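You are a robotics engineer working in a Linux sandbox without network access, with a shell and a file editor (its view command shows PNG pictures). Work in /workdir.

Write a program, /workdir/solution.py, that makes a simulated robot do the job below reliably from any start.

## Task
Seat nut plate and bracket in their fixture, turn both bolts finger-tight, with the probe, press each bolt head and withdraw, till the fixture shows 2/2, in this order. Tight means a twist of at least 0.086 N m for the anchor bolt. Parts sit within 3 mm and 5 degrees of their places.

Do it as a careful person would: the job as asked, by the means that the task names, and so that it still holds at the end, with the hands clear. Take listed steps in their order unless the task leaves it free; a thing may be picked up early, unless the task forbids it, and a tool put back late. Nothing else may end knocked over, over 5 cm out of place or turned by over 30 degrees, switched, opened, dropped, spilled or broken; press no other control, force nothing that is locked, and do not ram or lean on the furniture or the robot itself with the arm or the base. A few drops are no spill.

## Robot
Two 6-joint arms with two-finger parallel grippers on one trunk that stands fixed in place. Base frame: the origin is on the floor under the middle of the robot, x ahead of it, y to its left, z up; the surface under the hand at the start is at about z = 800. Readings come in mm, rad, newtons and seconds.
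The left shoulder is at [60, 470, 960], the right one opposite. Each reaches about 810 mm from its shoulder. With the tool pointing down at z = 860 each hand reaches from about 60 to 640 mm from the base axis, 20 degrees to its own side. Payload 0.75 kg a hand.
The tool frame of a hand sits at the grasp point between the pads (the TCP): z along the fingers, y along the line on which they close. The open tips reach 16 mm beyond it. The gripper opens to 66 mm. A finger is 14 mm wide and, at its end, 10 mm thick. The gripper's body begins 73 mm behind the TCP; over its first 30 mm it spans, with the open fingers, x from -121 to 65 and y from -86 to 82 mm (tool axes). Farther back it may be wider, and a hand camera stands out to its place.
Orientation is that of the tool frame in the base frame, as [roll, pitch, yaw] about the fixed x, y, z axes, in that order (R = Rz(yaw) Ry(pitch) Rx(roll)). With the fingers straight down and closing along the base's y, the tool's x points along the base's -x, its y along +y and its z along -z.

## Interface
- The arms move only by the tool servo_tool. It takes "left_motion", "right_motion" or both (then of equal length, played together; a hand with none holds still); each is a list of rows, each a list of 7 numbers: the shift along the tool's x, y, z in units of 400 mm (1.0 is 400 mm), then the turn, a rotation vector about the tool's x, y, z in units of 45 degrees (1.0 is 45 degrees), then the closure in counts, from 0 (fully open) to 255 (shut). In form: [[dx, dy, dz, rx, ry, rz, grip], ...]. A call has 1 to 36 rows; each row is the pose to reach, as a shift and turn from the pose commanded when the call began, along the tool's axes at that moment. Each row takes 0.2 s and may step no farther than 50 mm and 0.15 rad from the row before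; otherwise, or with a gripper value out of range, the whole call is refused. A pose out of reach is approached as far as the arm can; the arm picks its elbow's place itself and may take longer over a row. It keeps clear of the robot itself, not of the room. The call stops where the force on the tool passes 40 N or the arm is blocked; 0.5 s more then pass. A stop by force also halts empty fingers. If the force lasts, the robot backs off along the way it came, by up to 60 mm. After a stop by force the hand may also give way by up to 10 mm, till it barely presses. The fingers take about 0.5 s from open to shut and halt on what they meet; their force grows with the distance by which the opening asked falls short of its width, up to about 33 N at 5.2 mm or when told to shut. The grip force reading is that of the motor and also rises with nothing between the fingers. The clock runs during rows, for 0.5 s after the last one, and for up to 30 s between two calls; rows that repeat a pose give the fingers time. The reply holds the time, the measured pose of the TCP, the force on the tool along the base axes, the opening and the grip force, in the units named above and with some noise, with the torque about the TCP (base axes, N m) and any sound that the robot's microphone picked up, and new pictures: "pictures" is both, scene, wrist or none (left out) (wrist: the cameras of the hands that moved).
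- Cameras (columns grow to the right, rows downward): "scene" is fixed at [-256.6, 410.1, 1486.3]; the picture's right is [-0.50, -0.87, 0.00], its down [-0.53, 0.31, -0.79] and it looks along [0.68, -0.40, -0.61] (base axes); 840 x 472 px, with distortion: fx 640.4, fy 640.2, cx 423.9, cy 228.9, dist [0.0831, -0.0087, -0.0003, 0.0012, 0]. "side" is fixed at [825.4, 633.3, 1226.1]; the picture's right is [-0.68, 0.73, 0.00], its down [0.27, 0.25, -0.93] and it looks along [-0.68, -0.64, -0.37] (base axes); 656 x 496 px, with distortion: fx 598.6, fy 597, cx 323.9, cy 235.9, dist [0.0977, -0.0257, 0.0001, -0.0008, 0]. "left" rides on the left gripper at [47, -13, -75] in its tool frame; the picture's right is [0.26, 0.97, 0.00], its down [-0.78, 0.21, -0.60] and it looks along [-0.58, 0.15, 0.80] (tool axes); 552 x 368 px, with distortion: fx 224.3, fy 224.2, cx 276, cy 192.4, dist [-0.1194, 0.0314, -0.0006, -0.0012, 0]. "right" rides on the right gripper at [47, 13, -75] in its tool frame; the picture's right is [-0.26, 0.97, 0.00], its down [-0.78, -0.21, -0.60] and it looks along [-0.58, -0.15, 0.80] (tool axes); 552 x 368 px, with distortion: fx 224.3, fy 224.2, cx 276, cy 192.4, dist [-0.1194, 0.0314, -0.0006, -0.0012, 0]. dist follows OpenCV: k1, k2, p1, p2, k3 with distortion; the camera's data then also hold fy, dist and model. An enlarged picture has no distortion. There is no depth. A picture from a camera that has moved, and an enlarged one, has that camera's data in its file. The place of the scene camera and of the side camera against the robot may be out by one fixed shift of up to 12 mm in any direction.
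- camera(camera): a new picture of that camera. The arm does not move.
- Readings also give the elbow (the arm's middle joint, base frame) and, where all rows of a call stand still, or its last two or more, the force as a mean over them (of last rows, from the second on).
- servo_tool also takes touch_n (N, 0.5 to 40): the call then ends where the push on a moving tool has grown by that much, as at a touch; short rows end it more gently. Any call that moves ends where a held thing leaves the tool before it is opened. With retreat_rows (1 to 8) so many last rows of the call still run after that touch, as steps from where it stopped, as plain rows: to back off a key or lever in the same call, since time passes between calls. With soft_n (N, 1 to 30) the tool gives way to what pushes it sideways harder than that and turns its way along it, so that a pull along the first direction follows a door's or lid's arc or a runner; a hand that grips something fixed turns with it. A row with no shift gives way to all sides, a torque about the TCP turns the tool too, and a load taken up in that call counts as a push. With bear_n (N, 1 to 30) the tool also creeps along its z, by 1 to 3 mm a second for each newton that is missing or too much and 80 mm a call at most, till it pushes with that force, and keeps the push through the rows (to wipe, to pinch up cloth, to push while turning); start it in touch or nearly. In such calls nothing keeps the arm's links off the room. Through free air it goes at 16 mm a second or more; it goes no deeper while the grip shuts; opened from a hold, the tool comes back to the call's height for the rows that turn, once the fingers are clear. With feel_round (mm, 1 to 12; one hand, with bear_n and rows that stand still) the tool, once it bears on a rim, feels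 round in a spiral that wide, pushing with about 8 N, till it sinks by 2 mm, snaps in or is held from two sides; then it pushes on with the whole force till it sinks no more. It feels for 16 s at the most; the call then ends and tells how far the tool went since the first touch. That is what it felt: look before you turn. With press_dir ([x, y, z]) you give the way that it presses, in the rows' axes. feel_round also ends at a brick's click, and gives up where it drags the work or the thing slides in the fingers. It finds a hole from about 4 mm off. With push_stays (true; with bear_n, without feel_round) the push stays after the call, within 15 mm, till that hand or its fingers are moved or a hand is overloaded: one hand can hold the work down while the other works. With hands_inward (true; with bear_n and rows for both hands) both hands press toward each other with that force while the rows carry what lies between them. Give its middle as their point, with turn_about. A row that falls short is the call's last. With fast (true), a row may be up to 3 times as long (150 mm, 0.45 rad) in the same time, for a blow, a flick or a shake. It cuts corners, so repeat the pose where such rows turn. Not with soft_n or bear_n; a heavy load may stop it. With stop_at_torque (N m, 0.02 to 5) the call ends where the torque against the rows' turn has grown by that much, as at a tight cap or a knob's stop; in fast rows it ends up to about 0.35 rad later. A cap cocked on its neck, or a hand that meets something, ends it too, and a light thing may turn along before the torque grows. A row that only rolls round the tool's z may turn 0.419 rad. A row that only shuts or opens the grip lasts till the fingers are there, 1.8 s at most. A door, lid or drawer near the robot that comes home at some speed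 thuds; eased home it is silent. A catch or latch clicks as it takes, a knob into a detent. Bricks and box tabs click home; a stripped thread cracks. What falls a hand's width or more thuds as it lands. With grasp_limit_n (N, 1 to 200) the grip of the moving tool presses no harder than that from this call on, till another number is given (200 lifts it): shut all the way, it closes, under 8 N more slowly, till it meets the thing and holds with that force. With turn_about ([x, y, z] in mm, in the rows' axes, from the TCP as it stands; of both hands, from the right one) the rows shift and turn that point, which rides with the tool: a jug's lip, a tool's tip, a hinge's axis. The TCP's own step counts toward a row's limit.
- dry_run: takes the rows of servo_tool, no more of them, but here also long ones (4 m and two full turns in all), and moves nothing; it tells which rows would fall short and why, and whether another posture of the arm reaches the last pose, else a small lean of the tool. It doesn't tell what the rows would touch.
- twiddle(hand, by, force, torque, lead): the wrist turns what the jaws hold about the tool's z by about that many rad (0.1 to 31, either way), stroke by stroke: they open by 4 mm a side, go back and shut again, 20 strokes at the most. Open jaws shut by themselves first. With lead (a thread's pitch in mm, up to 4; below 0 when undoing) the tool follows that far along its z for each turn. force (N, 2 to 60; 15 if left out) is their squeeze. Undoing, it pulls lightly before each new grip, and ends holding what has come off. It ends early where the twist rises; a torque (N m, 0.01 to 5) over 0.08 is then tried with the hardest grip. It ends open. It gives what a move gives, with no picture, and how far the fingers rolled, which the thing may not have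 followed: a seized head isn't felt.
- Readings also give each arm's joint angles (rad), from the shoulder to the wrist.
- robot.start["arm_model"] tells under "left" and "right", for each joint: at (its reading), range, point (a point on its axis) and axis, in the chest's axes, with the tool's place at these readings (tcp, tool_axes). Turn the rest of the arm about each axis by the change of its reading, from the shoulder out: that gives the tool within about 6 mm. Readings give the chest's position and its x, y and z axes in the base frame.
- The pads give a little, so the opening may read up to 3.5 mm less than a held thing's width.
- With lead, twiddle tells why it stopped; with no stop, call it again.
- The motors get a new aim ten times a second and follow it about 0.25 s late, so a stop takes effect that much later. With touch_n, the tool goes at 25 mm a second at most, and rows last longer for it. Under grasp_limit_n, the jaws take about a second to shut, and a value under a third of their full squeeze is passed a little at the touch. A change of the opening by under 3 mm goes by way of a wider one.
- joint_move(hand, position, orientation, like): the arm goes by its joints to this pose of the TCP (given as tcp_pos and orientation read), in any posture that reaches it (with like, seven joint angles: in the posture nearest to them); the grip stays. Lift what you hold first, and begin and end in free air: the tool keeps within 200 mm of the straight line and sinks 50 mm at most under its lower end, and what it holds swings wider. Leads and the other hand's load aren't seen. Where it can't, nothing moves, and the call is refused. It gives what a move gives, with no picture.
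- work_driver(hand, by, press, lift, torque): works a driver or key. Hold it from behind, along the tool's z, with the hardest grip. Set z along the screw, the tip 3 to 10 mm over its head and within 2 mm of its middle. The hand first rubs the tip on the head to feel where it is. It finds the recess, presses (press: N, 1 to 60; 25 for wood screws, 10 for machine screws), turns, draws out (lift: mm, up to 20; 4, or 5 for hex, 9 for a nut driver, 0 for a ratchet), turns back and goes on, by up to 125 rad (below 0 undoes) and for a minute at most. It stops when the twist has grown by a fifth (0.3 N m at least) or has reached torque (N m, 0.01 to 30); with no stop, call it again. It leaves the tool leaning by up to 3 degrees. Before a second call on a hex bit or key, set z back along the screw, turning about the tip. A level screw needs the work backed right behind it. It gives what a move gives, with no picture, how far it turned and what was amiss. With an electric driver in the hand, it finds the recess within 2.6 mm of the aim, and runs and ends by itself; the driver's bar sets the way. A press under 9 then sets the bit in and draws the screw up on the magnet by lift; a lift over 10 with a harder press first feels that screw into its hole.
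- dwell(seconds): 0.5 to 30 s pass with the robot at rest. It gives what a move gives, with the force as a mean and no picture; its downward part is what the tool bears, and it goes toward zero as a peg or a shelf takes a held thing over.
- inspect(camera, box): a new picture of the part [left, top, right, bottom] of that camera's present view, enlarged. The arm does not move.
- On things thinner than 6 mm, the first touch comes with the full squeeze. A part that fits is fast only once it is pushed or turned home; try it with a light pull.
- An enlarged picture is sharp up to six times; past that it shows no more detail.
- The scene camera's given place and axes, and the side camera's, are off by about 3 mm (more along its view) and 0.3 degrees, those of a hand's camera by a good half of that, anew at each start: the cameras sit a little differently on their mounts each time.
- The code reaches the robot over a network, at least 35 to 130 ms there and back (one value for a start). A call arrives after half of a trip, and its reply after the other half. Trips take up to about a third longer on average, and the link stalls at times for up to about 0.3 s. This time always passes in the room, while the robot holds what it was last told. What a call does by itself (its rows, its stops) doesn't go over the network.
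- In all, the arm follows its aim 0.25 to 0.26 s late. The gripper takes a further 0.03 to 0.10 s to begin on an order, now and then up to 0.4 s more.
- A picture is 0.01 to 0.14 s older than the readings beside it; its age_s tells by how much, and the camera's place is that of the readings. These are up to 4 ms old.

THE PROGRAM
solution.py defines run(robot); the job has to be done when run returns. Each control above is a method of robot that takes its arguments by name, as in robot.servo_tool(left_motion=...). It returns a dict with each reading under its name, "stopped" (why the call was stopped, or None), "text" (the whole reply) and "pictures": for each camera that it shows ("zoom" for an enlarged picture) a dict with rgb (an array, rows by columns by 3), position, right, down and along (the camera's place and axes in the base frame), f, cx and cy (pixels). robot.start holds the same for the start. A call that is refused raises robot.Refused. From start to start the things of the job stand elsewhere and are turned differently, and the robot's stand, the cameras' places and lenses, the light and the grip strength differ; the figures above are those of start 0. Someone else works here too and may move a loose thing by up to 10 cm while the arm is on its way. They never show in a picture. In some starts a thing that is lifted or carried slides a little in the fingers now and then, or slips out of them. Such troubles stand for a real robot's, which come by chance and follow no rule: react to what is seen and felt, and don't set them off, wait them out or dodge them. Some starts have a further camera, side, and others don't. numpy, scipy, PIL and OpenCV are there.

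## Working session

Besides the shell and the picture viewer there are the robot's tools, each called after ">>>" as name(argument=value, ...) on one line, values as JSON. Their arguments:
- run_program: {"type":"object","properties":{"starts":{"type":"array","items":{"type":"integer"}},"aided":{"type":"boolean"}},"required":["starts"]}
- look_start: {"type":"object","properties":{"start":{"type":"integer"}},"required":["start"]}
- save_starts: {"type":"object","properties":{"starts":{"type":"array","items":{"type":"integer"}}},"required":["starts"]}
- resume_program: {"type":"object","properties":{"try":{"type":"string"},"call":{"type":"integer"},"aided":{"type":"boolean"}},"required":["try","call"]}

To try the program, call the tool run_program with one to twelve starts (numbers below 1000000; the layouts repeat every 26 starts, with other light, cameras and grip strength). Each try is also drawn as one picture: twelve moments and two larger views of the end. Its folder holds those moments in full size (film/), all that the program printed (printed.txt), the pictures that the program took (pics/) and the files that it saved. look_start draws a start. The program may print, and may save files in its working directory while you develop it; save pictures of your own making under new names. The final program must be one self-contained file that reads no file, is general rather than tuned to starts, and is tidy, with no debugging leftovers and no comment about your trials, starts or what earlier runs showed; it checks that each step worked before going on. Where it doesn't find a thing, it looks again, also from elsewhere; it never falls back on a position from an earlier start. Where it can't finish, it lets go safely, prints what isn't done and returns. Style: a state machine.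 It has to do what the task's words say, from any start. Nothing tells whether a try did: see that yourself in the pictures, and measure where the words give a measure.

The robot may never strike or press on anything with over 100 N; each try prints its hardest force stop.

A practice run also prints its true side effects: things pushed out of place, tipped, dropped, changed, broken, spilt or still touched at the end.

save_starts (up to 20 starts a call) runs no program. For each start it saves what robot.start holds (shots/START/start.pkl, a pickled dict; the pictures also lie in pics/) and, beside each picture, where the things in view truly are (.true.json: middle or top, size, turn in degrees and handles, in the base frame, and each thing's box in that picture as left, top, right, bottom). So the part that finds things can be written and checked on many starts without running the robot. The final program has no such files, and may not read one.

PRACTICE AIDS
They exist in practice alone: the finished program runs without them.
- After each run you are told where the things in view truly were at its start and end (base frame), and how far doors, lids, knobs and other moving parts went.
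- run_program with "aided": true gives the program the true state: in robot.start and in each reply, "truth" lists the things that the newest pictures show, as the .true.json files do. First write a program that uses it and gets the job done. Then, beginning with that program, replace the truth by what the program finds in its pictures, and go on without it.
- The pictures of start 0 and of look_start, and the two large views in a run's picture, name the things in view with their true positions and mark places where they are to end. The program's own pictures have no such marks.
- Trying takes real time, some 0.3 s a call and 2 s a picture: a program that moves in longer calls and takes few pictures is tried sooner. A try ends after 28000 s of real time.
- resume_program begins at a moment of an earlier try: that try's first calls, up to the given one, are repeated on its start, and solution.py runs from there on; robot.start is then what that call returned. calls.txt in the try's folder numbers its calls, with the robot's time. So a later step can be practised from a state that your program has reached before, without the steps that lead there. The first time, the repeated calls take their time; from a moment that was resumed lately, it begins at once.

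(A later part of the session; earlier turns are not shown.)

```bash
cd /workdir && cat src/m_job.py prog.py test10.py mk.py
```

```text
# ---------------------------------------------------------------- the job

def shows_full_count(view, fixture):
    """Whether the display's first sign, the count, is the same as its third, the total. None if it can't be read."""
    corners = np.float32([(0, 0), (400, 0), (400, 88), (0, 88)])
    flat = cv2.warpPerspective(view.rgb, cv2.getPerspectiveTransform(np.float32(view.project(carry(fixture, SCREEN))), corners), (400, 88))
    cv2.imwrite('scr%03d.png' % SPY.n, flat[:, :, ::-1])
    return None


class Job(Hands):
    """The state machine. Each state is a method that checks or does one step, and gives the next state."""
    VISITS = 10         # to one state, before the job is given up
    TIGHT = 0.16        # N m

    def __init__(self, robot):
        super().__init__(robot)
        self.holes, self.bolt, self.tight_bolts, self.pressed = [HOLE_Y, -HOLE_Y], None, [], []
        self.flattened = False
        self.undone = ['nut plate seated', 'bracket seated', 'bolts tight', 'heads pressed and 2/2 shown', 'probe put away']

    def carry_out(self):
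        state, visits, upset = self.survey, collections.Counter(), False
        while state is not None:
            visits[state, len(self.holes)] += 1
            if visits[state, len(self.holes)] > self.VISITS:
                state = {self.let_go: self.withdraw, self.withdraw: None}.get(state, self.let_go)
                continue
            try:
                say('STATE', state.__name__, SPY.n)
                if upset:
                    self.recover()
                upset = False
                state = state()
            except (Setback, self.robot.Refused) as trouble:
                say('SETBACK', trouble)
                upset = True
        print('Not done: ' + ', '.join(self.undone) if self.undone else 'The job is done.')

    def done(self, step):
        self.undone = [other for other in self.undone if other != step]

    def survey(self):
        bench = self.bench
        if not bench.fixture.found:
            self.find_fixture()
        for arm in self.arms:
            if not self.cameras[arm].calibrated and not self.take_bearings(arm):
                raise Setback(f'the {arm.side} camera does not find the fixture')
        self.overview = self.survey_strip()
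        for thing in (bench.probe, bench.holder, bench.block, *bench.loose):
            self.locate(thing)
        return self.seat_plate

    def miss_from(self, thing, places):
        """How far a thing's corners lie from the nearest of some places on the fixture."""
        if thing.rider is not None:
            return np.inf
        self.locate(thing)
        corners = carry(inverse(self.bench.fixture.pose) @ thing.pose, thing.shape.corners)
        miss = min(np.linalg.norm(corners - carry(place, thing.shape.corners), axis=1).max() for place in places)
        say('SITS', thing.name, miss, tw(twist_between(self.bench.fixture.pose @ places[0], thing.pose)))
        return miss

    def seat_plate(self):
        bench = self.bench
        plate, fixture = bench.plate, bench.fixture
        places = turned_copies(PLATE, shift(NEST_X, 0, DECK))
        if self.miss_from(plate, places) < 3.5:
            bench.fix(plate, DECK)
            self.done('nut plate seated')
            return self.seat_bracket
        self.lower_in(self.fetch(plate, fixture, places), 6.8, 2.5, [fixture])
        self.release(plate)
        return self.seat_plate

    def seat_bracket(self):
        bench = self.bench
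        bracket, fixture, seat = bench.bracket, bench.fixture, shift(BRACKET_X, 0, REST)
        miss = self.miss_from(bracket, [seat])
        if miss < 3.5:
            bench.fix(bracket, REST)
            fixture.shape = LOADED_FIXTURE
            self.done('bracket seated')
            return self.start_bolt
        pins = np.array([(*pin, REST) for pin in PINS])
        holes = carry(inverse(fixture.pose) @ bracket.pose @ inverse(seat), pins) if miss < 40 else np.inf
        if np.linalg.norm((holes - pins)[:, :2], axis=1).max() < 3.5 and not self.flattened:
            self.flattened = True
            spots = [(x, y, SHEET) for x in (-22, -7, 8) for y in (-48, 0, 48)]
            self.press_flat(bracket, fixture.pose @ seat, spots)
            return self.seat_bracket
        self.flattened = False
        drops = np.arange(7, 15.1, 1.0)
        costs = ((drops - 7) / 5) ** 2 + 2 * np.maximum(drops - 13, 0)
        way = self.fetch(bracket, fixture, np.array([shift(0, 0, drop) @ seat for drop in drops]), costs)
        drop = way.place[2, 3] - REST
        self.lower_in(way, PIN_HEIGHT - drop, 0, [fixture])
        self.release(bracket, drop)
        return self.seat_bracket

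    def hole_depth(self, bolt):
        """The height of a bolt's tip on the fixture if it stands in the present hole, else None."""
        if bolt.rider is not None:
            return None
        self.locate(bolt)
        hole = carry(self.bench.bracket.pose, (NEST_X - BRACKET_X, self.holes[0], 0))
        say('HOLE', bolt.name, bolt.middle - hole, tilt_of(bolt.pose) / DEG)
        if length((bolt.middle - hole)[:2]) < 3.2 and tilt_of(bolt.pose) < 12 * DEG:
            tip = bolt.middle[2] - BOLT.middle[2] - self.bench.fixture.pose[2, 3]
            return tip if tip < BOLT_STARTED + 2.8 else None

    def start_bolt(self):
        bench = self.bench
        bracket, side = bench.bracket, self.holes[0]
        if self.bolt is None:
            self.free_hands()
            self.bolt = max([bolt for bolt in bench.bolts if bolt in bench.loose], key=lambda bolt: bolt.middle[1] * side)
        if self.hole_depth(self.bolt) is not None:
            return self.tighten_bolt
        places = turned_copies(BOLT, shift(NEST_X - BRACKET_X, side, BOLT_STARTED - REST))
        self.stand_in(self.fetch(self.bolt, bracket, places), REST + SHEET - BOLT_STARTED, [bench.fixture, bracket])
        self.release(self.bolt)
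        return self.start_bolt

    def tighten_bolt(self):
        bench, bolt = self.bench, self.bolt
        self.free_hands()
        tip = self.hole_depth(bolt)
        if tip is None:
            return self.start_bolt
        bench.level(bolt, min(tip, BOLT_STARTED))
        cost, arm, attitude, ends = self.planner.turning(bolt)
        for other in bench.loose:
            if other is not bolt and cost > 5:
                with bench.without(other):
                    in_the_way = self.planner.turning(bolt)[0] + 3 < cost
                leg = self.planner.aside(other, bolt.middle) if in_the_way else Leg()
                if leg.arm:
                    self.move(leg)
                    return self.tighten_bolt
        if arm is None:
            raise Setback(f'no hand has room to turn the {bolt.name}')
        say('TURNING', cost, arm.side, ends)
        try:
            self.turn_home(bolt, arm, attitude, ends)
        finally:
            bolt.examined = False
        tip = self.hole_depth(bolt)
        if tip is None or tip > BOLT_HOME + 2.5:
            raise Setback(f'the {bolt.name} is not home')
        bench.fix(bolt, BOLT_HOME)
        self.tight_bolts.append(bolt)
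        self.holes, self.bolt = self.holes[1:], None
        if self.holes:
            return self.start_bolt
        self.done('bolts tight')
        return self.press_heads

    def turn_home(self, bolt, arm, attitude, ends):
        """Turns a bolt in by its head, stroke by stroke, till two strokes running end at the twist."""
        marks = self.bench.fixture, self.bench.bracket

        def tool(up, roll):
            pose = shift(*bolt.middle[:2], bolt.pose[2, 3] + HEAD_GRIP + up) @ attitude @ shift(0, 0, -TIPS)
            return pose @ turn(Z * (roll - arm.linkage.solve(pose)[5]))
        arm.set_gap(TURNING_GAP)
        self.travel(arm, tool(30, ends[0]))
        self.confirm(arm, bolt, *marks)
        arm.glide(tool(10, ends[0]), pace=5)
        arm.settle(tool(8, ends[0]), across=1.0, upward=2)
        arm.glide(tool(0.5, ends[0]), pace=3)
        stops, total = 0, 0.0
        for stroke in itertools.count():
            arm.settle(tool(0, arm.joints[5]), across=0.9, upward=0.9, degrees=1.5)
            arm.set_gap(0)
            if not 12 < arm.gap < 17.5:
                raise Setback(f'the fingers missed the head of the {bolt.name}')
            begin, near_home = arm.joints[5], bolt.pose[2, 3] < TABLE + BOLT_HOME + 2
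            try:
                arm.roll(ends[1], 0.2 if near_home else 0.39, stop_at_torque=self.TIGHT)
                stops = 0
            except Stopped as stop:
                stops += 1
                say('STOP', stop)
            turned = arm.joints[5] - begin
            total += turned
            arm.set_gap(TURNING_GAP)
            sunk = min(PITCH * turned / (2 * np.pi), max(bolt.pose[2, 3] - TABLE - BOLT_HOME, 0))
            bolt.local = shift(0, 0, -sunk) @ bolt.local @ turn(-Z * turned)
            say('stroke', stroke, '%.2f' % turned, bolt.pose[:3, 3], TRUTH(bolt))
            if stops >= 2:
                break
            if total > 1.6 * 2 * np.pi * (BOLT_STARTED - BOLT_HOME) / PITCH:
                raise Setback(f'the {bolt.name} does not get tight')
            arm.roll(ends[0])
            if stroke % 3 == 0 or stops:
                self.belief.loosen(bolt, spread((0.3, 0.3, 1.0), (1, 1, 15)))
                self.confirm(arm, bolt, *marks)
        arm.glide(arm.pose @ shift(0, 0, -40), pace=6)
        self.rise(arm)

    def press_heads(self):
        bench = self.bench
        probe = bench.probe
        for bolt in self.tight_bolts:
            if bolt in self.pressed:
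                continue
            way = self.fetch(probe, bolt, turned_copies(PROBE, shift(0, 0, BOLT_TOP - SOCKET)))
            self.hover(way, SOCKET, [bench.fixture, bench.bracket, bolt])
            way.arm.settle(way.tool(SOCKET + 3), way.point, across=0.7, upward=1.5, degrees=(1, 1, 4))
            say('PRESS over', tw(twist_between(way.goal, probe.pose)), TRUTH(probe), TRUTH(bolt))
            for d in (-3, 0, 2, 4, 7):
                way.arm.glide(way.tool(-d), pace=1.5, touching=True)
                say('PRESS', d, tw(twist_between(way.goal, probe.pose)), way.arm.force)
                if d >= 0:
                    PEEK(self, 'p%d' % d)
            self.check_hold(probe)
            say('PRESS end', tw(twist_between(way.goal, probe.pose)), TRUTH(probe))
            way.arm.glide(shift(0, 0, 30 - way.height) @ way.arm.pose, pace=4)
            PEEK(self, 'up')
            self.pressed.append(bolt)
        return self.stow_probe

    def stow_probe(self):
        bench = self.bench
        probe, holder = bench.probe, bench.holder
        if probe.rider is None:
            self.locate(probe)
            if length(carry(inverse(holder.pose), probe.pose[:3, 3]) - (0, 0, HOLDER_FLOOR)) < 12:
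                self.done('probe put away')
                return self.read_display
        way = self.fetch(probe, holder, turned_copies(PROBE, shift(0, 0, HOLDER_RIM + 2)))
        self.lower_in(Descent(probe, holder, shift(0, 0, HOLDER_FLOOR - HOLDER_RIM - 2) @ way.place), HOLDER_RIM - HOLDER_FLOOR, 2, [holder])
        self.release(probe)
        return self.stow_probe

    def read_display(self):
        fixture = self.bench.fixture
        for arm in self.arms:
            self.park(arm)
        self.bench.track(fixture, self.fixed_cameras[0].shoot(carry(fixture.pose, fixture.shape.corners), 25))
        shows_full_count(self.picture(self.fixed_cameras[0], carry(fixture.pose, SCREEN), 10), fixture.pose)
        for heading in (0.3,):
            screen = carry(fixture.pose, SCREEN)
            arm = self.go_see(screen.mean(axis=0), 240, along=unit(slanted(heading + heading_of(fixture.pose)) + 0.3 * Z), thing=fixture)
            self.look(arm, fixture)
            shows_full_count(self.picture(self.cameras[arm], carry(fixture.pose, SCREEN), 10), fixture.pose)
        return self.withdraw

    def let_go(self):
        for arm in self.arms:
            if arm.held is not None:
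                self.put_down(arm.held)
        return self.withdraw

    def withdraw(self):
        for arm in self.arms:
            self.park(arm)
        return None


def run(robot):
    Job(robot).carry_out()
import pickle,time,traceback
LOG=open('log.txt','w')
T0=time.time(); NSET=0
class Abort(BaseException): pass
def say(*a,**k):
    global NSET
    if a and isinstance(a[0],str) and a[0]=='STATE': a=a+('%.0f min'%((time.time()-T0)/60),)
    print(*a,file=LOG,flush=True,**k)
    NSET+=bool(a) and isinstance(a[0],str) and a[0]=='SETBACK'
    if NSET>MAXSET or time.time()-T0>60*MAXMIN: raise Abort()
MAXSET,MAXMIN=5,60
np.set_printoptions(linewidth=200,suppress=True,precision=2)
def tw(t): return np.r_[t[:3],t[3:]/DEG].round(2)
class Spy:
    def __init__(s,r): s.r=r; s.start=r.start; s.Refused=r.Refused; s.n=0; s.truth=r.start.get('truth')
    known={}
    def watch(s,k):
        for x in s.truth or []:
            if x['name'] in ('nut plate','anchor bracket','probe','bolt block','anchor bolt'):
                old=s.known.setdefault(x['name'],[]); c=np.array(x['centre'])
                if not any(length(c-o)<6 for o in old): old.append(c); say('   ',s.n,'TRUTHNEW',x['name'],x['centre'],x['yaw'],x['tilt'])
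    def __getattr__(s,k):
        def f(**kw):
            s.n+=1; r=getattr(s.r,k)(**kw); s.truth=r.get('truth',s.truth)
            s.watch(k)
            extra=[x for x in r['text'].split('\n') if not x.startswith(('left_','right_','chest','t:','taken','stops so far')) and 'joints allow' not in x and 'of its own' not in x]
            if extra: say('   ',s.n,k,'TEXT',extra)
            return r
        return f
SPY=None
def draw(view,items,text):
    im=view.rgb[:,:,::-1].copy()
    for n,(shape,pose) in enumerate(items):
        for p in view.outline(shape,pose)[1]: cv2.circle(im,tuple(np.round(p*16).astype(int).tolist()),10,[(0,0,255),(0,200,0)][n],-1,cv2.LINE_AA,4)
    cv2.putText(im,text,(5,22),0,.7,(0,0,0),4); cv2.putText(im,text,(5,22),0,.7,(0,255,255),1)
    return im
_locate=View.locate; NAMES={FIXTURE:'fix',LOADED_FIXTURE:'fixL',PLATE:'plate',BRACKET:'bracket',BOLT:'bolt',PROBE:'probe',HOLDER:'holder',BLOCK:'block'}
def locate(v,shape,expected,doubt):
    f=_locate(v,shape,expected,doubt); n=NAMES.get(shape,'?')
    if QUIET: return f
    say('   ',SPY.n,'fit',n,'sup %.2f seen %.2f'%(f.support,f.seen),tw(twist_between(expected,f.pose)),'sd',tw(np.sqrt(np.diag(doubt))))
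    cv2.imwrite('f%03d_%s.jpg'%(SPY.n,n),draw(v,[(shape,f.pose)],'%d %s %.2f'%(SPY.n,n,f.support)))
    return f
View.locate=locate
_settle=Arm.settle
def settle(a,target,point=(0,0,10),**k):
    n=SPY.n; m0=a.miss(target,point); r=_settle(a,target,point,**k); say('   ',SPY.n,'settle',SPY.n-n,tw(m0),'->',tw(a.miss(target,point)),'z %.1f'%a.pose[2,3],'F',a.force); return r
Arm.settle=settle
_gap=Arm.set_gap
def set_gap(a,gap,**k): _gap(a,gap,**k); say('   ',SPY.n,'gap asked %.1f got %.1f'%(gap,a.gap))
Arm.set_gap=set_gap
def from_truth(H,truth):
    b=H.bench; bolts=iter(b.bolts); rng=np.random.default_rng(0)
    for x in truth:
        t={'bracket fixture':b.fixture,'nut plate':b.plate,'anchor bracket':b.bracket,'probe':b.probe,'bolt block':b.block}.get(x['name']) or (next(bolts) if x['name']=='anchor bolt' else None)
        if t: b.set_down(t,shift(*x['centre'][:2],800)@turn(Z*(x['yaw']+90)*DEG),(2,2,.3),(.2,.2,20 if t.shape is BOLT else 1))
    b.set_down(b.holder,b.fixture.pose@shift(57.5,-190,0),1,.3)
def run(robot):
    global SPY
    SPY=Spy(robot)
    try: test(SPY)
    except Abort: print('ABORT')
    except Exception: LOG.write(traceback.format_exc()); LOG.flush(); print('EXC')
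_play=Arm.play
def play(a,path,*p,**k):
    q0=a.joints.copy()
    try: _play(a,path,*p,**k)
    finally:
        if VERBOSE: say('     ',SPY.n,'play',len(path),'go',tw(twist_between(a.linkage.tool(q0),a.linkage.tool(path[-1])))[:3].round(1),'left',tw(twist_between(a.pose,a.linkage.tool(path[-1]))).round(1),'dq',((path[-1]-q0)*1000).round().astype(int),'e',((path[-1]-a.joints)*1000).round().astype(int),'F',a.force.round().astype(int))
Arm.play=play
VERBOSE=False

def EXAMINED(H,thing,looks,single,best):
    say('   ',SPY.n,'EXAM',thing.name,len(looks),'here',[round(f.merit,2) for f in looks[-1][1]],'both %.2f'%best.merit,'' if best.pose is None else '%s tilt %.1f'%(carry(best.pose,thing.shape.middle).round(1),tilt_of(best.pose)/DEG))
    v,fits=looks[-1]; items=[(thing.shape,f.pose) for f in fits[:1]]+([(thing.shape,best.pose)] if best.pose is not None else [])
    cv2.imwrite('f%03d_exam.jpg'%SPY.n,draw(v,items,'%d %s %.2f %.2f'%(SPY.n,thing.name,fits[0].merit if fits else 0,best.merit)))
_agree=View.agree
def agree(v,*a):
    global QUIET
    QUIET=True
    try: return _agree(v,*a)
    finally: QUIET=False
View.agree=agree; QUIET=False
TN={'bracket':'anchor bracket','nut plate':'nut plate','probe':'probe','fixture':'bracket fixture','block':'bolt block','holder':'-'}
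SEEN={}
def TRUTH(thing):
    xs=[x for x in SPY.truth or [] if x['name']==TN.get(thing.name,'anchor bolt')]
    near=thing.middle if thing.found else thing.last_seen
    xs.sort(key=lambda x:length(np.array(x['centre'])-near))
    return (xs[0]['centre'],xs[0]['yaw'],xs[0]['tilt']) if xs else None
_loc=Scout.locate
def s_locate(H,thing):
    if thing.rider is not None or thing.examined: return
    t=time.time(); n=SPY.n; _loc(H,thing); say('LOCATED',thing.name,thing.middle.round(1),'tilt %.1f'%(tilt_of(thing.pose)/DEG),'TRUE',TRUTH(thing),'%d calls %.0fs'%(SPY.n-n,time.time()-t))
Scout.locate=s_locate
_nl=Planner.next_leg
def nl(P,*a):
    pickle.dump(dict(things=[(t.name,t.pose if t.found else None,t.examined,t in P.bench.loose) for t in P.bench.things],arms=[(x.q,x.offsets) for x in P.arms],thing=a[0].name,goals=a[1],extra=a[2]),open('leg%03d.pkl'%SPY.n,'wb'))
    t=time.time(); leg=_nl(P,*a); ln=lambda T:np.degrees(np.arccos(np.clip(-T[2,2],-1,1)))
    say('LEG',leg.thing.name,leg.arm.side,'cost %.1f'%leg.cost,'interim' if leg.interim else '','w',leg.grasp.width,'at',leg.grasp.hold[:3,3].round(),'lean %.0f/%.0f'%(ln(leg.thing.pose@leg.grasp.hold),ln(leg.goal@leg.grasp.hold)),'%.1fs'%(time.time()-t)); return leg
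Planner.next_leg=nl

_ef=Planner.end_for
def ef(P,thing,*a):
    g=_ef(P,thing,*a); say('   ENDFOR',thing.name,'NONE' if g is None else (g[:3,3]-P.bench.fixture.pose[:3,3]).round(),'hold',inverse(thing.local)[:3,3].round(1),'tilt %.1f'%(tilt_of(thing.pose)/DEG)); return g
Planner.end_for=ef
def PEEK(H,tag):
    S=carry(H.bench.fixture.pose,SCREEN)
    cams=[c for c in H.fixed_cameras if c.pose[0,3]<S[0,0]-100][:1] or [H.cameras[H.bench.probe.rider]]
    v=cams[0].shoot(np.vstack([S,carry(H.bench.fixture.pose,[(-20,50,30),(-20,-50,30)])]),20)
    if v: cv2.imwrite('peek%03d_%s.jpg'%(SPY.n,tag),v.rgb[:,:,::-1])
def test(robot): Job(robot).carry_out(); say('END',SPY.n)
import sys
from tools import src
names=sys.argv[1] if len(sys.argv)>1 else ''
open('solution.py','w').write(src(*names)+''.join('\n'+open(f).read() for f in sys.argv[2:]))
```

```bash
cd /workdir && cat src/a_geometry.py src/b_shapes.py src/c_models.py
```

```text
import collections
import contextlib
import itertools

import cv2
import numpy as np
from scipy.spatial import ConvexHull
from scipy.spatial.transform import Rotation

DEG = np.pi / 180
X, Y, Z = np.eye(3)


# ---------------------------------------------------------------- geometry (mm, rad, 4 x 4 poses)

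def shift(*xyz):
    pose = np.eye(4)
    pose[:3, 3] = np.ravel(xyz)
    return pose


def turn(vector):
    pose = np.eye(4)
    pose[:3, :3] = cv2.Rodrigues(np.asarray(vector, float))[0]
    return pose


def frame(origin, x, y, z):
    pose = shift(origin)
    pose[:3, :3] = np.column_stack([x, y, z])
    return pose


def inverse(pose):
    back = np.eye(4)
    back[:3, :3] = pose[:3, :3].T
    back[:3, 3] = -pose[:3, :3].T @ pose[:3, 3]
    return back


def carry(pose, points):
    return np.asarray(points, float) @ pose[:3, :3].T + pose[:3, 3]


def unit(v):
    return v / np.maximum(np.linalg.norm(v, axis=-1, keepdims=True), 1e-9)


def length(v):
    return float(np.linalg.norm(v))


def rotation_vector(pose):
    return Rotation.from_matrix(pose[:3, :3]).as_rotvec()


def nudged(pose, twist):
    """The pose, shifted by twist[:3] and turned about its own origin by twist[3:], both in the outer axes."""
    moved = turn(twist[3:]) @ pose
    moved[:3, 3] = pose[:3, 3] + twist[:3]
    return moved


def twist_between(start, end):
    return np.r_[end[:3, 3] - start[:3, 3], rotation_vector(end @ inverse(start))]


def cross_matrix(v):
    return np.array([[0, -v[2], v[1]], [v[2], 0, -v[0]], [-v[1], v[0], 0]])


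def lever(arm):
    """Maps a twist about one point to the same motion about a point that lies `arm` from it."""
    matrix = np.eye(6)
    matrix[:3, 3:] = -cross_matrix(arm)
    return matrix


def spread(mm, degrees, axes=np.eye(4)):
    """The covariance of a twist, from its standard deviations along and about the axes of a pose."""
    sigma = np.r_[np.broadcast_to(mm, 3), np.broadcast_to(degrees, 3) * DEG]
    scaled = np.kron(np.eye(2), axes[:3, :3]) * sigma
    return scaled @ scaled.T


def wrapped(angle, period=2 * np.pi):
    return (angle + period / 2) % period - period / 2


# ---------------------------------------------------------------- shapes made of convex solids

class Solid:
    """A convex solid. A dark one is darker than what surrounds it; a flat mark has no sides."""

    def __init__(self, corners, dark=False, mark=False, creases=True):
        self.corners = np.asarray(corners, float)
        self.low, self.high = self.corners.min(axis=0), self.corners.max(axis=0)
        self.dark, self.mark, self.creases = dark, mark, creases
        self.hull = ConvexHull(self.corners)
        self.planes = np.unique(self.hull.equations.round(5), axis=0)

    def distance(self, points):
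        """A lower bound of each point's distance from the solid; below 0 inside it."""
        return (points @ self.planes[:, :3].T + self.planes[:, 3]).max(axis=1)

    def hides(self, eye, points, margin=-0.15):
        at_eye = self.planes[:, :3] @ eye + self.planes[:, 3] - margin
        at_point = points @ self.planes[:, :3].T + self.planes[:, 3] - margin
        with np.errstate(divide='ignore', invalid='ignore'):
            share = at_eye / (at_eye - at_point)
        enters = np.where((at_eye > 0) & (at_point <= 0), share, 0).max(axis=1)
        leaves = np.where((at_eye <= 0) & (at_point > 0), share, 1).min(axis=1)
        return (enters < leaves) & ~((at_eye > 0) & (at_point > 0)).any(axis=1)

    def edge_samples(self, step):
        """Rows of point, tangent, the two faces' normals, length, is a crease, is dark."""
        rows, normals = [], self.hull.equations[:, :3]
        for face, others in enumerate(self.hull.neighbors):
            for other in others[others > face]:
                bend = normals[face] @ normals[other]
                a, b = self.corners[np.intersect1d(self.hull.simplices[face], self.hull.simplices[other])]
                if bend > 0.9998 or length(b - a) < 0.3:
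                    continue
                count = max(1, round(length(b - a) / step))
                for share in (np.arange(count) + 0.5) / count:
                    rows.append(np.r_[a + share * (b - a), unit(b - a), normals[face], normals[other],
                                      length(b - a) / count, self.creases and bend < 0.8, self.dark])
        return np.array(rows)


def box(x, y, z, **kind):
    return Solid(list(itertools.product(sorted(x), sorted(y), sorted(z))), **kind)


def prism(outline, z, **kind):
    return Solid([(x, y, level) for x, y in outline for level in z], **kind)


def lathe(profile, at=(0, 0), sides=28, **kind):
    """A solid of revolution from (radius, height) pairs."""
    angles = np.arange(sides) * 2 * np.pi / sides
    return Solid([(at[0] + r * np.cos(a), at[1] + r * np.sin(a), z) for r, z in profile for a in angles], **kind)


def disc(radius, z, at=(0, 0), **kind):
    return lathe([(radius, z - 0.05), (radius, z + 0.05)], at, sides=16, mark=True, **kind)


def rounded(half_x, half_y, radius):
    arc = np.linspace(0, np.pi / 2, 4)
    return [(sx * (half_x - radius + radius * np.cos(a)), sy * (half_y - radius + radius * np.sin(a)))
            for sx in (-1, 1) for sy in (-1, 1) for a in arc]


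class Shape:
    """A rigid thing, with samples along its edges. It looks the same after each `period` about its z; 0: at any turn.

    A coloured one has a tint: weights for red, green and blue that tell it from grey.
    """

    def __init__(self, solids, step, period=2 * np.pi, tint=None):
        self.solids = [solid for solid in solids if not solid.mark]
        self.corners = np.vstack([solid.corners for solid in self.solids])
        self.low, self.high = self.corners.min(axis=0), self.corners.max(axis=0)
        self.middle, self.radius = (self.low + self.high) / 2, length(self.high - self.low) / 2
        self.period, self.tint, self.grain = period, tint, float(np.clip(self.radius / 35, 0.6, 2))
        kept = []
        for solid in solids:
            rows = solid.edge_samples(step)
            point, first, second = rows[:, :3], rows[:, 6:9], rows[:, 9:12]
            others = [other for other in self.solids if other is not solid]
            if solid.mark:
                rows = rows[~self.covers(others, point + 0.3 * (first + second))]
            elif others:
                a, b, both = (self.covers(others, point + 0.2 * v) for v in (first - second, second - first, first + second))
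                rows = rows[~((a | b) & ~both | a & b)]
            kept.append(rows)
        self.edges = np.vstack(kept)
        self.cloud = self.edges[np.unique(np.round(self.edges[:, :3] / 7), axis=0, return_index=True)[1], :3]

    @staticmethod
    def covers(solids, points):
        return np.any([solid.distance(points) < 0 for solid in solids], axis=0)

    def hides(self, eye, points, margin=-0.15):
        return np.any([solid.hides(eye, points, margin) for solid in self.solids], axis=0)

    def distance(self, points):
        return np.min([solid.distance(points) for solid in self.solids], axis=0)

    def visible_edges(self, eye):
        """Points, tangents, outward directions, lengths and darkness of the edges that face the eye."""
        edges = self.edges
        sight = eye - edges[:, :3]
        first, second = (edges[:, 6:9] * sight).sum(axis=1) > 0, (edges[:, 9:12] * sight).sum(axis=1) > 0
        outline = first != second
        keep = outline | first & second & (edges[:, 13] > 0)
        keep[keep] = ~self.hides(eye, edges[keep, :3])
        edges = edges[keep]
        return edges[:, :3], edges[:, 3:6], edges[:, 6:9] + edges[:, 9:12], edges[:, 12], edges[:, 14] * outline[keep]


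# ---------------------------------------------------------------- the things of the job, each standing on z = 0

TABLE = 800.0
DECK, REST = 12.0, 26.0                         # heights of the fixture's plate and of the bracket's rests
NEST_X, HOLE_Y = -17.8, 30.0                    # the two bolt holes, on the fixture
PINS, PIN_HEIGHT = ((-25.9, 70.0), (-7.9, -70.0)), 16.8
BRACKET_X, SHEET = -10.8, 2.2                   # the seated bracket's origin, and its thickness
SHANK, BOLT_TOP, PITCH = 16.0, 26.0, 1.5
BOLT_STARTED, BOLT_HOME = 24.0, 14.0            # height of a bolt's tip as it stands in its nut, and when it is tight
PROBE_CAP, SOCKET = 168.0, 5.5                  # the middle of the probe's cap, and how far its end goes over a head
HOLDER_FLOOR, HOLDER_RIM = 7.8, 58.3
SCREEN = ((38.8, 50.0, 82.4), (38.8, -50.0, 82.4), (38.8, -50.0, 60.5), (38.8, 50.0, 60.5))


def fixture_shape(loaded=False):
    solids = [box((-67.3, 67.3), (-105, 105), (0, DECK)), box((38.8, 66), (-59.3, 59.3), (DECK, 87)),
              box((-61.4, -50.5), (-55, 55), (DECK - 0.05, DECK + 0.05), dark=True, mark=True),
              box((38.75, 38.85), (-50, 50), (60.5, 82.4), dark=True, mark=True)]
    black = dict(dark=True, creases=False)
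    for side, pin in zip((1, -1), PINS):
        solids += [lathe([(4, REST), (4, REST + 11), (1.8, REST + PIN_HEIGHT)], pin, 16)]
        solids += [lathe([(5, DECK), (5, DECK + 1)], (x, side * 95.2), 16, **black) for x in (-57.6, 57.6)]
        if not loaded:
            solids += [lathe([(10.8, DECK), (10.8, REST - 0.4)], pin, dark=True),
                       box((NEST_X - 16.7, NEST_X + 16.7), (side * 50.9, side * 55.7), (DECK, 18.8), **black)]
            solids += [box((NEST_X + k * 12.9, NEST_X + k * 16.7), (side * 34.4, side * 50.9), (DECK, 18.8), **black)
                       for k in (1, -1)]
    return Shape(solids, 3)


def bracket_shape():
    half = [(-31, 73), (-19, 85), (28, 85), (31, 82)]
    solids = [prism(half + [(x, -y) for x, y in half], (0, SHEET))]
    solids += [Solid([(x, side * y, z) for x in (28, 31) for side in (1, -1) for y, z in outline])
               for outline in (((80, SHEET), (80, 13.6), (40, 19.7)), ((40, 19.69), (24, 37.8)))]
    solids += [disc(6.3, SHEET, (NEST_X - BRACKET_X, y)) for y in (-HOLE_Y, HOLE_Y)]
    solids += [disc(4.8, SHEET, (x - BRACKET_X, y)) for x, y in PINS]
    solids += [box((-21, 28), (y - 1.9, y + 1.9), (SHEET - 0.05, SHEET + 0.05), mark=True) for y in (-52.2, 0, 52.2)]
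    solids += [Solid([(x + e, y, 24.4 + z) for e in (-0.05, 0.05) for y, z in rounded(13, 5.4, 4.5)], mark=True)
               for x in (28, 31)]
    return Shape(solids, 3)


def finger_shape(gap, whole=False):
    """Both fingers, in the tool's frame: their tapering ends, or the whole of them."""
    levels = [((8.7, -1.3), (0, 1.7), 15.5), ((18.8, -19.4), (5, 24.4), -36)]
    levels += [((28, -28), (5, 25.7), -50), ((28, -28), (5, 25.7), -70)] if whole else []
    return Shape([Solid([(x, side * (gap / 2 + y), z) for xs, ys, z in levels for x in xs for y in ys],
                        dark=True, creases=False) for side in (1, -1)], 30 if whole else 1.5)


FIXTURE, LOADED_FIXTURE, BRACKET = fixture_shape(), fixture_shape(loaded=True), bracket_shape()
PLATE = Shape([prism(rounded(11.9, 50, 2.5), (0, 14))] + [disc(6.1, 14, (0, y)) for y in (-HOLE_Y, HOLE_Y)],
              2.5, np.pi, tint=(0.5, 0.5, -1))
BOLT = Shape([lathe([(4.2, 0), (4.9, 0.8), (4.9, SHANK)], sides=20),
              lathe([(11, SHANK), (11, SHANK + 1.2), (7.5, SHANK + 2.3)]),
              lathe([(8.08, SHANK + 1.8), (8.08, BOLT_TOP - 0.5)], sides=6)], 1.2, np.pi / 3)
PROBE = Shape([lathe([(13, 0), (13, 26), (9, 30)], dark=True), lathe([(9, 30), (9, 42)], dark=True),
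               lathe([(9.3, 42), (9.3, 57)]), lathe([(9, 57), (9, 68)], dark=True),
               lathe([(10.5, 68), (17, 79), (17, 85)]), lathe([(16, 85), (16, 153)], dark=True),
               lathe([(17, 153), (17, 176), (14, 180)])], 3, 0)
HOLDER = Shape([box((-35, 35), (-35, 35), (0, HOLDER_FLOOR), dark=True), lathe([(21.1, HOLDER_FLOOR), (21.1, HOLDER_RIM)]),
                disc(17.3, HOLDER_RIM), box((-33.3, -23.1), (-20, 20), (7.75, 7.85), mark=True)], 3)
BLOCK = Shape([prism(rounded(16, 40, 3), (0, 21.8))] + [disc(5.8, 21.8, (0, y), dark=True) for y in (-22, 22)],
              2.5, np.pi, tint=(-1, 0, 1))

# the tilts at which the round things can rest
BOLT_ON_TIP, BOLT_HEAD_UP, BOLT_HEAD_DOWN, BOLT_ON_HEAD = np.array([0, 68, 112, 180]) * DEG
STANCES = {BOLT: (BOLT_ON_TIP, BOLT_HEAD_UP, BOLT_HEAD_DOWN, BOLT_ON_HEAD), PROBE: (0, 88.5 * DEG)}


def unspun(shape, pose, like):
    """A round thing's pose, turned about its own z to come nearest to another pose."""
    axes = pose[:3, :3].T @ like[:3, :3]
    return pose @ turn(Z * np.arctan2(axes[1, 0] - axes[0, 1], axes[0, 0] + axes[1, 1])) if shape in STANCES else pose


def resting(shape, x, y, heading=0.0, tilt=0.0, level=TABLE):
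    """A thing's pose on the bench, its middle at x, y and its z tilted toward the heading."""
    pose = turn(Z * heading) @ turn(Y * tilt)
    middle = carry(pose, shape.middle)
    return shift(x - middle[0], y - middle[1], level - carry(pose, shape.corners)[:, 2].min()) @ pose


def tilt_of(pose):
    return float(np.arccos(np.clip(pose[2, 2], -1, 1)))


def nearest_stance(pose):
    return min(STANCES[BOLT], key=lambda tilt: abs(tilt - tilt_of(pose)))


def heading_of(pose):
    """Where a tilted thing's z points, or an upright one's x."""
    return float(np.arctan2(*pose[1::-1, 2 if 20 * DEG < tilt_of(pose) < 160 * DEG else 0]))
```

```bash
cd /workdir && cat src/d_view.py src/e_linkage.py src/f_belief.py
```

```text
# ---------------------------------------------------------------- pictures and fitting shapes to them

class Fit:
    """A pose found in a picture, how much of the shape's outline supports it, and how well it is pinned down."""

    def __init__(self, pose, support=0.0, seen=0.0, information=np.zeros((6, 6))):
        self.pose, self.support, self.seen, self.information = pose, support, seen, information

    @property
    def merit(self):
        return self.support - 0.3 * max(0.7 - self.seen, 0)


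class View:
    """An undistorted picture, its camera's pose, and what is known to block its sight."""

    def __init__(self, picture, camera=None):
        self.rgb = np.ascontiguousarray(picture['rgb'])
        self.f, self.centre = picture['f'], np.array([picture['cx'], picture['cy']])
        self.size = np.array(self.rgb.shape[1::-1])
        self.camera = self.given_camera(picture) if camera is None else camera
        self.blockers, self.source, self.mask = [], None, None
        self._slopes, self._responses = {}, {}

    @staticmethod
    def given_camera(picture):
        camera = frame(picture['position'], picture['right'], picture['down'], picture['along'])
        return shift(camera[:3, 3]) @ turn(rotation_vector(camera))

    @property
    def eye(self):
        return self.camera[:3, 3]

    def project(self, points):
        local = carry(inverse(self.camera), points)
        return self.centre + self.f * local[..., :2] / np.maximum(local[..., 2:], 1e-3)

    def ray(self, pixel):
        flat = (np.asarray(pixel, float) - self.centre) / self.f
        return np.concatenate([flat, np.ones_like(flat[..., :1])], axis=-1) @ self.camera[:3, :3].T

    def on_level(self, pixel, z):
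        ray = self.ray(pixel)
        return self.eye + ray * (z - self.eye[2]) / ray[..., 2:]

    def scale(self, point):
        """Pixels to the millimetre at a point."""
        return self.f / max((point - self.eye) @ self.camera[:3, 2], 10.0)

    def shows(self, points, border=2):
        points = np.atleast_2d(points)
        pixels = self.project(points)
        shown = ((pixels > border) & (pixels < self.size - 1 - border)).all(axis=1)
        for shape, pose, margin in self.blockers:
            back = inverse(pose)
            shown[shown] = ~shape.hides(carry(back, self.eye), carry(back, points[shown]), margin)
        return shown

    def from_above(self, points, border, scale):
        """The bench around some points as a camera in the same place would show it if it looked straight down."""
        height = self.eye[2] - TABLE
        low, high = (points[:, :2].min(axis=0) - border - self.eye[:2]), (points[:, :2].max(axis=0) + border - self.eye[:2])
        width, depth = ((high - low) * scale).astype(int)
        top = View(dict(rgb=np.zeros((depth, width, 3), np.uint8), f=scale * height, cx=-low[0] * scale, cy=high[1] * scale),
                   frame(self.eye, X, -Y, -Z))
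        ground = top.on_level(np.dstack(np.meshgrid(np.arange(width), np.arange(depth))), TABLE)
        smooth = cv2.GaussianBlur(self.rgb, (0, 0), max(0.35 * self.scale(points.mean(axis=0)) / scale, 0.3))
        top.rgb = cv2.remap(smooth, self.project(ground).astype(np.float32), None, cv2.INTER_LINEAR,
                            borderMode=cv2.BORDER_REPLICATE)
        top.mask = np.zeros((depth, width), np.uint8)
        corners = np.array([(3, 3), (self.size[0] - 4, 3), self.size - 4, (3, self.size[1] - 4)])
        cv2.fillConvexPoly(top.mask, top.project(self.eye + self.ray(corners)).clip(-9999, 9999).astype(np.int32), 1)
        return top

    def pass_over(self, shape, pose, whole):
        """Keeps a known thing out of searches: all that it covers, or just its edges."""
        if whole:
            for solid in shape.solids:
                hull = cv2.convexHull(self.project(carry(pose, solid.corners)).clip(-9999, 9999).astype(np.int32))
                cv2.fillConvexPoly(self.mask, hull, 0)
        for pixel in self.project(carry(pose, shape.visible_edges(carry(inverse(pose), self.eye))[0])).clip(-9999, 9999):
            cv2.circle(self.mask, pixel.astype(int).tolist(), int(2.5 * self.scale(pose[:3, 3])), 0, -1)

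    def outline(self, shape, pose):
        """The shape's visible edge samples: points, pixels, outward normals, weights, darkness; and their share."""
        points, tangents, outward, lengths, dark = shape.visible_edges(carry(inverse(pose), self.eye))
        points, tangents, outward = carry(pose, points), tangents @ pose[:3, :3].T, outward @ pose[:3, :3].T
        pixels = self.project(points)
        along = self.project(points + 0.1 * tangents) - pixels
        normals = unit(along[:, ::-1] * [1, -1])
        normals *= np.where(((self.project(points + 0.1 * outward) - pixels) * normals).sum(axis=1) < 0, -1, 1)[:, None]
        weights = lengths * np.linalg.norm(np.cross(tangents, unit(points - self.eye)), axis=1)
        shown = self.shows(points)
        return (points[shown], pixels[shown], normals[shown], weights[shown], dark[shown],
                weights[shown].sum() / max(weights.sum(), 1e-9))

    def slopes(self, blur):
        if blur not in self._slopes:
            smooth = cv2.GaussianBlur(np.sqrt(self.rgb.astype(np.float32) + 12) * 22, (0, 0), blur)
            self._slopes[blur] = [cv2.Scharr(smooth, cv2.CV_32F, *order, scale=(blur + 0.6) / 32) for order in ((1, 0), (0, 1))]
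        return self._slopes[blur]

    @staticmethod
    def edge_strength(dx, dy, nx, ny):
        """How strongly the colour changes across a direction and not along it, and whether it gets lighter."""
        across, along = dx * nx + dy * ny, dx * ny - dy * nx
        strength = np.sqrt((across ** 2).mean(axis=-1)) - np.sqrt((along ** 2).mean(axis=-1))
        return np.maximum(strength, 0), across.sum(axis=-1) > 0

    def responses(self, shrink):
        """Edge maps for 16 signed directions, on a picture made smaller by `shrink`."""
        if shrink not in self._responses:
            dx, dy = (slope[::shrink, ::shrink] for slope in self.slopes(max(0.8, 0.5 * shrink)))
            rising, falling = [], []
            for angle in np.arange(8) * np.pi / 8:
                strength, lighter = self.edge_strength(dx, dy, np.float32(np.cos(angle)), np.float32(np.sin(angle)))
                strength = strength ** 2 / (strength ** 2 + 20) * (1 if self.mask is None else self.mask[::shrink, ::shrink])
                for maps, side in ((rising, lighter), (falling, ~lighter)):
                    wide = cv2.dilate(strength * side, np.ones((3, 3), np.uint8))
                    maps.append(0.5 * (wide + strength * side))
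            self._responses[shrink] = rising + falling
        return self._responses[shrink]

    def search(self, shape, poses, reach, level=False):
        """Tries each pose at every shift in the picture of up to `reach` mm; gives the best of each, best first."""
        scale = self.scale(carry(poses[0], shape.middle))
        shrink = int(np.clip(round(shape.grain * scale), 1, 8))
        radius = int(min(reach * scale, self.size.max()) / shrink) + 1
        signed = [np.pad(m, radius + 1) for m in self.responses(shrink)]
        either = [np.maximum(a, b) for a, b in zip(signed[:8], signed[8:])] * 2
        found, width = [], 2 * radius + 1
        for pose in poses:
            _, pixels, normals, weights, dark, share = self.outline(shape, pose)
            if len(pixels) < 8:
                continue
            total = np.zeros((width, width), np.float32)
            bins = np.round(np.arctan2(normals[:, 1], normals[:, 0]) * 8 / np.pi).astype(int) % 16
            for (u, v), index, weight, is_dark in zip(np.round(pixels / shrink).astype(int) + 1, bins, weights, dark):
                total += (signed if is_dark else either)[index][v:v + width, u:u + width] * np.float32(weight)
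            _, best, _, place = cv2.minMaxLoc(total)
            middle = carry(pose, shape.middle)
            pixel = self.project(middle) + (np.array(place) - radius) * shrink
            moved = self.on_level(pixel, middle[2]) if level else self.eye + unit(self.ray(pixel)) * length(middle - self.eye)
            found.append(Fit(shift(moved - middle) @ pose, best / weights.sum(), share))
        return sorted(found, key=lambda fit: -fit.support)

    def edges_near(self, pixels, normals, dark, reach):
        """The edges within `reach` pixels of each sample, along its normal: their offsets and strengths."""
        blur = 0.8 if reach < 8 else 1.3
        steps = np.arange(-np.ceil(reach) - 1, np.ceil(reach) + 1.5)
        grid = (pixels[:, None] + normals[:, None] * steps[:, None]).astype(np.float32)
        dx, dy = (cv2.remap(slope, grid, None, cv2.INTER_LINEAR) for slope in self.slopes(blur))
        strength, lighter = self.edge_strength(dx, dy, normals[:, 0, None, None], normals[:, 1, None, None])
        strength = strength * (lighter | (dark[:, None] == 0))
        before, here, after = strength[:, :-2], strength[:, 1:-1], strength[:, 2:]
        offsets = steps[1:-1] + 0.5 * (after - before) / np.maximum(2 * here - before - after, 1e-6)
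        peak = (here >= before) & (here > after)
        return np.where(peak, offsets, 0), np.where(peak, here, 0)

    def refine(self, shape, pose, expected, doubt, reach=2.5):
        """Pulls a pose onto the edges within `reach` mm, held to the expected pose as far as its covariance says."""
        scale = self.scale(carry(pose, shape.middle))
        prior, tight = np.linalg.inv(doubt), max(0.8, 0.2 * scale)
        for width in np.geomspace(max(reach * scale / 1.5, tight), tight, 5):
            points, pixels, normals, weights, dark, share = self.outline(shape, pose)
            if len(points) < 8:
                return Fit(pose)
            offsets, strengths = self.edges_near(pixels, normals, dark, 2.5 * width)
            sure = strengths ** 2 / (strengths ** 2 + 12)
            local = carry(inverse(self.camera), points)
            pull = np.c_[normals, -(normals * local[:, :2]).sum(axis=1) / local[:, 2]] * self.f / local[:, 2:]
            pull = pull @ self.camera[:3, :3].T
            jacobian = np.c_[pull, np.cross(points - pose[:3, 3], pull)]
            twist, error = np.zeros(6), twist_between(expected, pose)
            for _ in range(5):
                near = np.exp(-0.5 * ((offsets - (jacobian @ twist)[:, None]) / width) ** 2)
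                votes = sure * (strengths + 10) / 20 * near
                trust = votes.sum(axis=1) / (votes.sum(axis=1) + 0.15)
                target = (votes * offsets).sum(axis=1) / (votes.sum(axis=1) + 1e-9)
                weight = trust * weights / weights.sum() * min(60, weights.sum() * scale / 8) / width ** 2
                information = jacobian.T @ (jacobian * weight[:, None])
                twist = np.linalg.solve(information + prior, jacobian.T @ (weight * target) - prior @ error)
            pose = nudged(pose, twist)
        near = np.exp(-0.5 * ((offsets - (jacobian @ twist)[:, None]) / (1.3 * width)) ** 2)
        support = float((sure * near).max(axis=1) @ weights / weights.sum())
        return Fit(pose, support * (0.7 if self.lacks_tint(shape, pose) else 1), share, information)

    def lacks_tint(self, shape, pose):
        points = carry(pose, shape.middle + np.outer(np.linspace(-0.85, 0.85, 15) * shape.high[1], Y))
        columns, rows = self.project(points[self.shows(points)]).astype(int).T
        colours = self.rgb[rows, columns] + 1.0
        return shape.tint is not None and len(rows) > 2 and np.median(colours @ shape.tint / colours.max(axis=1)) < 0.15

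    def locate(self, shape, expected, doubt):
        """The best fit of a shape within its doubt: straight from the expected pose, or after a search around it."""
        about_middle = lever(expected[:3, :3] @ shape.middle)
        sigma = np.sqrt(np.diag(about_middle @ doubt @ about_middle.T))
        axis = expected[:3, 2]
        spin = min(2.5 * np.sqrt(axis @ doubt[3:, 3:] @ axis), shape.period / 2)
        reach = 3 * sigma[:3].max()
        fits = [self.refine(shape, expected, expected, doubt, np.clip(reach / 2, 1.2, 3))]
        if reach > 2.5 or spin * shape.radius > 2.5:
            count = int(spin * shape.radius / 3)
            turned = [expected @ turn(Z * angle) for angle in np.arange(-count, count + 1) * spin / (count + 0.5)]
            rough = self.search(shape, turned, reach + 1)
            fits += [self.refine(shape, fit.pose, expected, doubt, 2.4 * shape.grain) for fit in rough[:2]]

        def merit(fit):
            twist = twist_between(expected, fit.pose)
            return fit.support - 0.002 * twist @ np.linalg.solve(doubt, twist)
        best = max(fits, key=merit)
        return self.refine(shape, best.pose, expected, doubt, 1.2) if merit(best) > 0.8 * best.support else Fit(expected)

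    def agree(self, other, shape, fit, doubt):
        """Takes a fit in this picture to another picture and back; gives the pose and support that both bear out."""
        apart = spread(1.0, 0.4)
        there = other.locate(shape, fit.pose, np.linalg.inv(np.linalg.inv(doubt) + fit.information) + apart)
        back = self.refine(shape, there.pose, there.pose, np.linalg.inv(np.linalg.inv(doubt) + there.information) + apart, 1.5)
        support = min(there.support, back.support) * 0.6 + max(there.support, back.support) * 0.4
        return Fit(nudged(there.pose, twist_between(there.pose, back.pose) / 2), support, (there.seen + back.seen) / 2)


# ---------------------------------------------------------------- one arm's links and joints

class Linkage:
    """Shoulder turn, shoulder lift, elbow, forearm roll, wrist bend and tool roll; the elbow points up."""
    UPPER, FORE, HAND, KINK = 305.85, 300.0, 199.7, 0.196

    def __init__(self, start, side):
        model = start['arm_model'][side]
        self.shoulder = np.round(np.add(start['chest position'], model['point'][1]))
        mirror = np.sign(model['axis'][0][2])
        self.senses = np.array([mirror, 1, 1, mirror, 1, mirror])
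        self.low, self.high = np.sort(np.delete(model['range'], 2, axis=0).T * self.senses, axis=0)

    def frames(self, q):
        """For each joint a frame whose origin lies on its axis, and last the tool's."""
        steps = (turn(Z * q[0]), turn(Y * (q[1] + self.KINK)), shift(Z * self.UPPER) @ turn(Y * (q[2] - self.KINK)),
                 turn(Z * q[3]), shift(Z * self.FORE) @ turn(Y * q[4]), turn(Z * q[5]), shift(Z * self.HAND))
        return list(itertools.accumulate(steps, np.matmul, initial=shift(self.shoulder)))[1:]

    def tool(self, q):
        return self.frames(q)[-1]

    def jacobian(self, q):
        *joints, tool = self.frames(q)
        axes = np.array([joint[:3, column] for joint, column in zip(joints, (2, 1, 1, 2, 1, 2))])
        return np.c_[np.cross(axes, [tool[:3, 3] - joint[:3, 3] for joint in joints]), axes].T

    def to_wrist(self, poses):
        return poses[..., :3, 3] - self.HAND * poses[..., :3, 2] - self.shoulder

    def spare_reach(self, poses):
        return self.UPPER + self.FORE - np.linalg.norm(self.to_wrist(poses), axis=-1)

    def solve(self, poses, spare=1.0):
        """The joint angles for poses; where one is too far, the wrist is drawn back toward the shoulder."""
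        x, y, z = np.moveaxis(self.to_wrist(poses), -1, 0)
        span = np.clip(np.sqrt(x * x + y * y + z * z), 50, self.UPPER + self.FORE - spare)
        bend = np.arccos((span ** 2 - self.UPPER ** 2 - self.FORE ** 2) / (2 * self.UPPER * self.FORE))
        heading = np.arctan2(y, x)
        lift = np.arctan2(np.hypot(x, y), z) - np.arctan2(self.FORE * np.sin(bend), self.UPPER + self.FORE * np.cos(bend))
        (cos_h, cos_p), (sin_h, sin_p) = np.cos([heading, lift + bend]), np.sin([heading, lift + bend])
        rows = np.moveaxis(poses[..., :3, :3], (-2, -1), (0, 1))
        outward = cos_h * rows[0] + sin_h * rows[1]
        forearm = sin_p * outward + cos_p * rows[2]
        roll = np.arctan2(cos_h * rows[1, 2] - sin_h * rows[0, 2], cos_p * outward[2] - sin_p * rows[2, 2])
        return np.stack([heading, lift - self.KINK, bend + self.KINK, roll, np.arccos(np.clip(forearm[2], -1, 1)),
                         np.arctan2(forearm[1], -forearm[0])], axis=-1)


# ---------------------------------------------------------------- what is believed, and how surely

class Belief:
    """One Kalman filter over the joints' offsets, the cameras' mounts and the things' poses: six numbers a part."""

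    def __init__(self):
        self.parts, self.covariance = [], np.zeros((0, 0))

    def block(self, part):
        if part not in self.parts:
            self.parts.append(part)
            self.covariance = np.pad(self.covariance, (0, 6))
        return slice(6 * self.parts.index(part), 6 * self.parts.index(part) + 6)

    def reset(self, part, doubt, links=()):
        """Gives a part a fresh error: one of its own with this covariance, on top of that of the linked parts."""
        block = self.block(part)
        shared, total = self.reading(links) @ self.covariance, self.doubt(links) + doubt
        self.covariance[block], self.covariance[:, block] = shared, shared.T
        self.covariance[block, block] = total

    def loosen(self, part, doubt):
        block = self.block(part)
        self.covariance[block, block] += doubt

    def reading(self, links):
        matrix = np.zeros((6, len(self.covariance)))
        for part, link in links:
            matrix[:, self.block(part)] += link
        return matrix

    def doubt(self, links):
        matrix = self.reading(links)
        return matrix @ self.covariance @ matrix.T

    def learn(self, links, doubt, twist, information):
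        """Takes in that a fit, begun with this doubt, moved by this twist and gained this information."""
        gain = self.covariance @ self.reading(links).T @ np.linalg.inv(doubt)
        self.covariance -= gain @ (doubt - np.linalg.inv(np.linalg.inv(doubt) + information)) @ gain.T
        self.covariance = (self.covariance + self.covariance.T) / 2
        for part, correction in zip(self.parts, (gain @ twist).reshape(-1, 6)):
            part.correct(correction)


class Body:
    """Something with an estimated pose: in the base frame, or in the frame of the hand that it rides on."""

    def __init__(self, name, shape=None):
        self.name, self.shape, self.local, self.rider = name, shape, None, None
        self.examined, self.last_seen = False, None

    @property
    def found(self):
        return self.local is not None

    @property
    def pose(self):
        return self.local if self.rider is None else self.rider.pose @ self.local

    @property
    def middle(self):
        return carry(self.pose, self.shape.middle)

    def correct(self, twist):
        self.local = nudged(self.local, twist)

    def links(self, point):
        """How the errors of the filter's parts move a point that is fixed to this body."""
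        if self.rider is None:
            return [(self, lever(point - self.pose[:3, 3]))]
        tool = self.rider.pose
        return [(self, lever(point - self.pose[:3, 3]) @ np.kron(np.eye(2), tool[:3, :3])),
                (self.rider, lever(point - tool[:3, 3]) @ self.rider.jacobian)]
```

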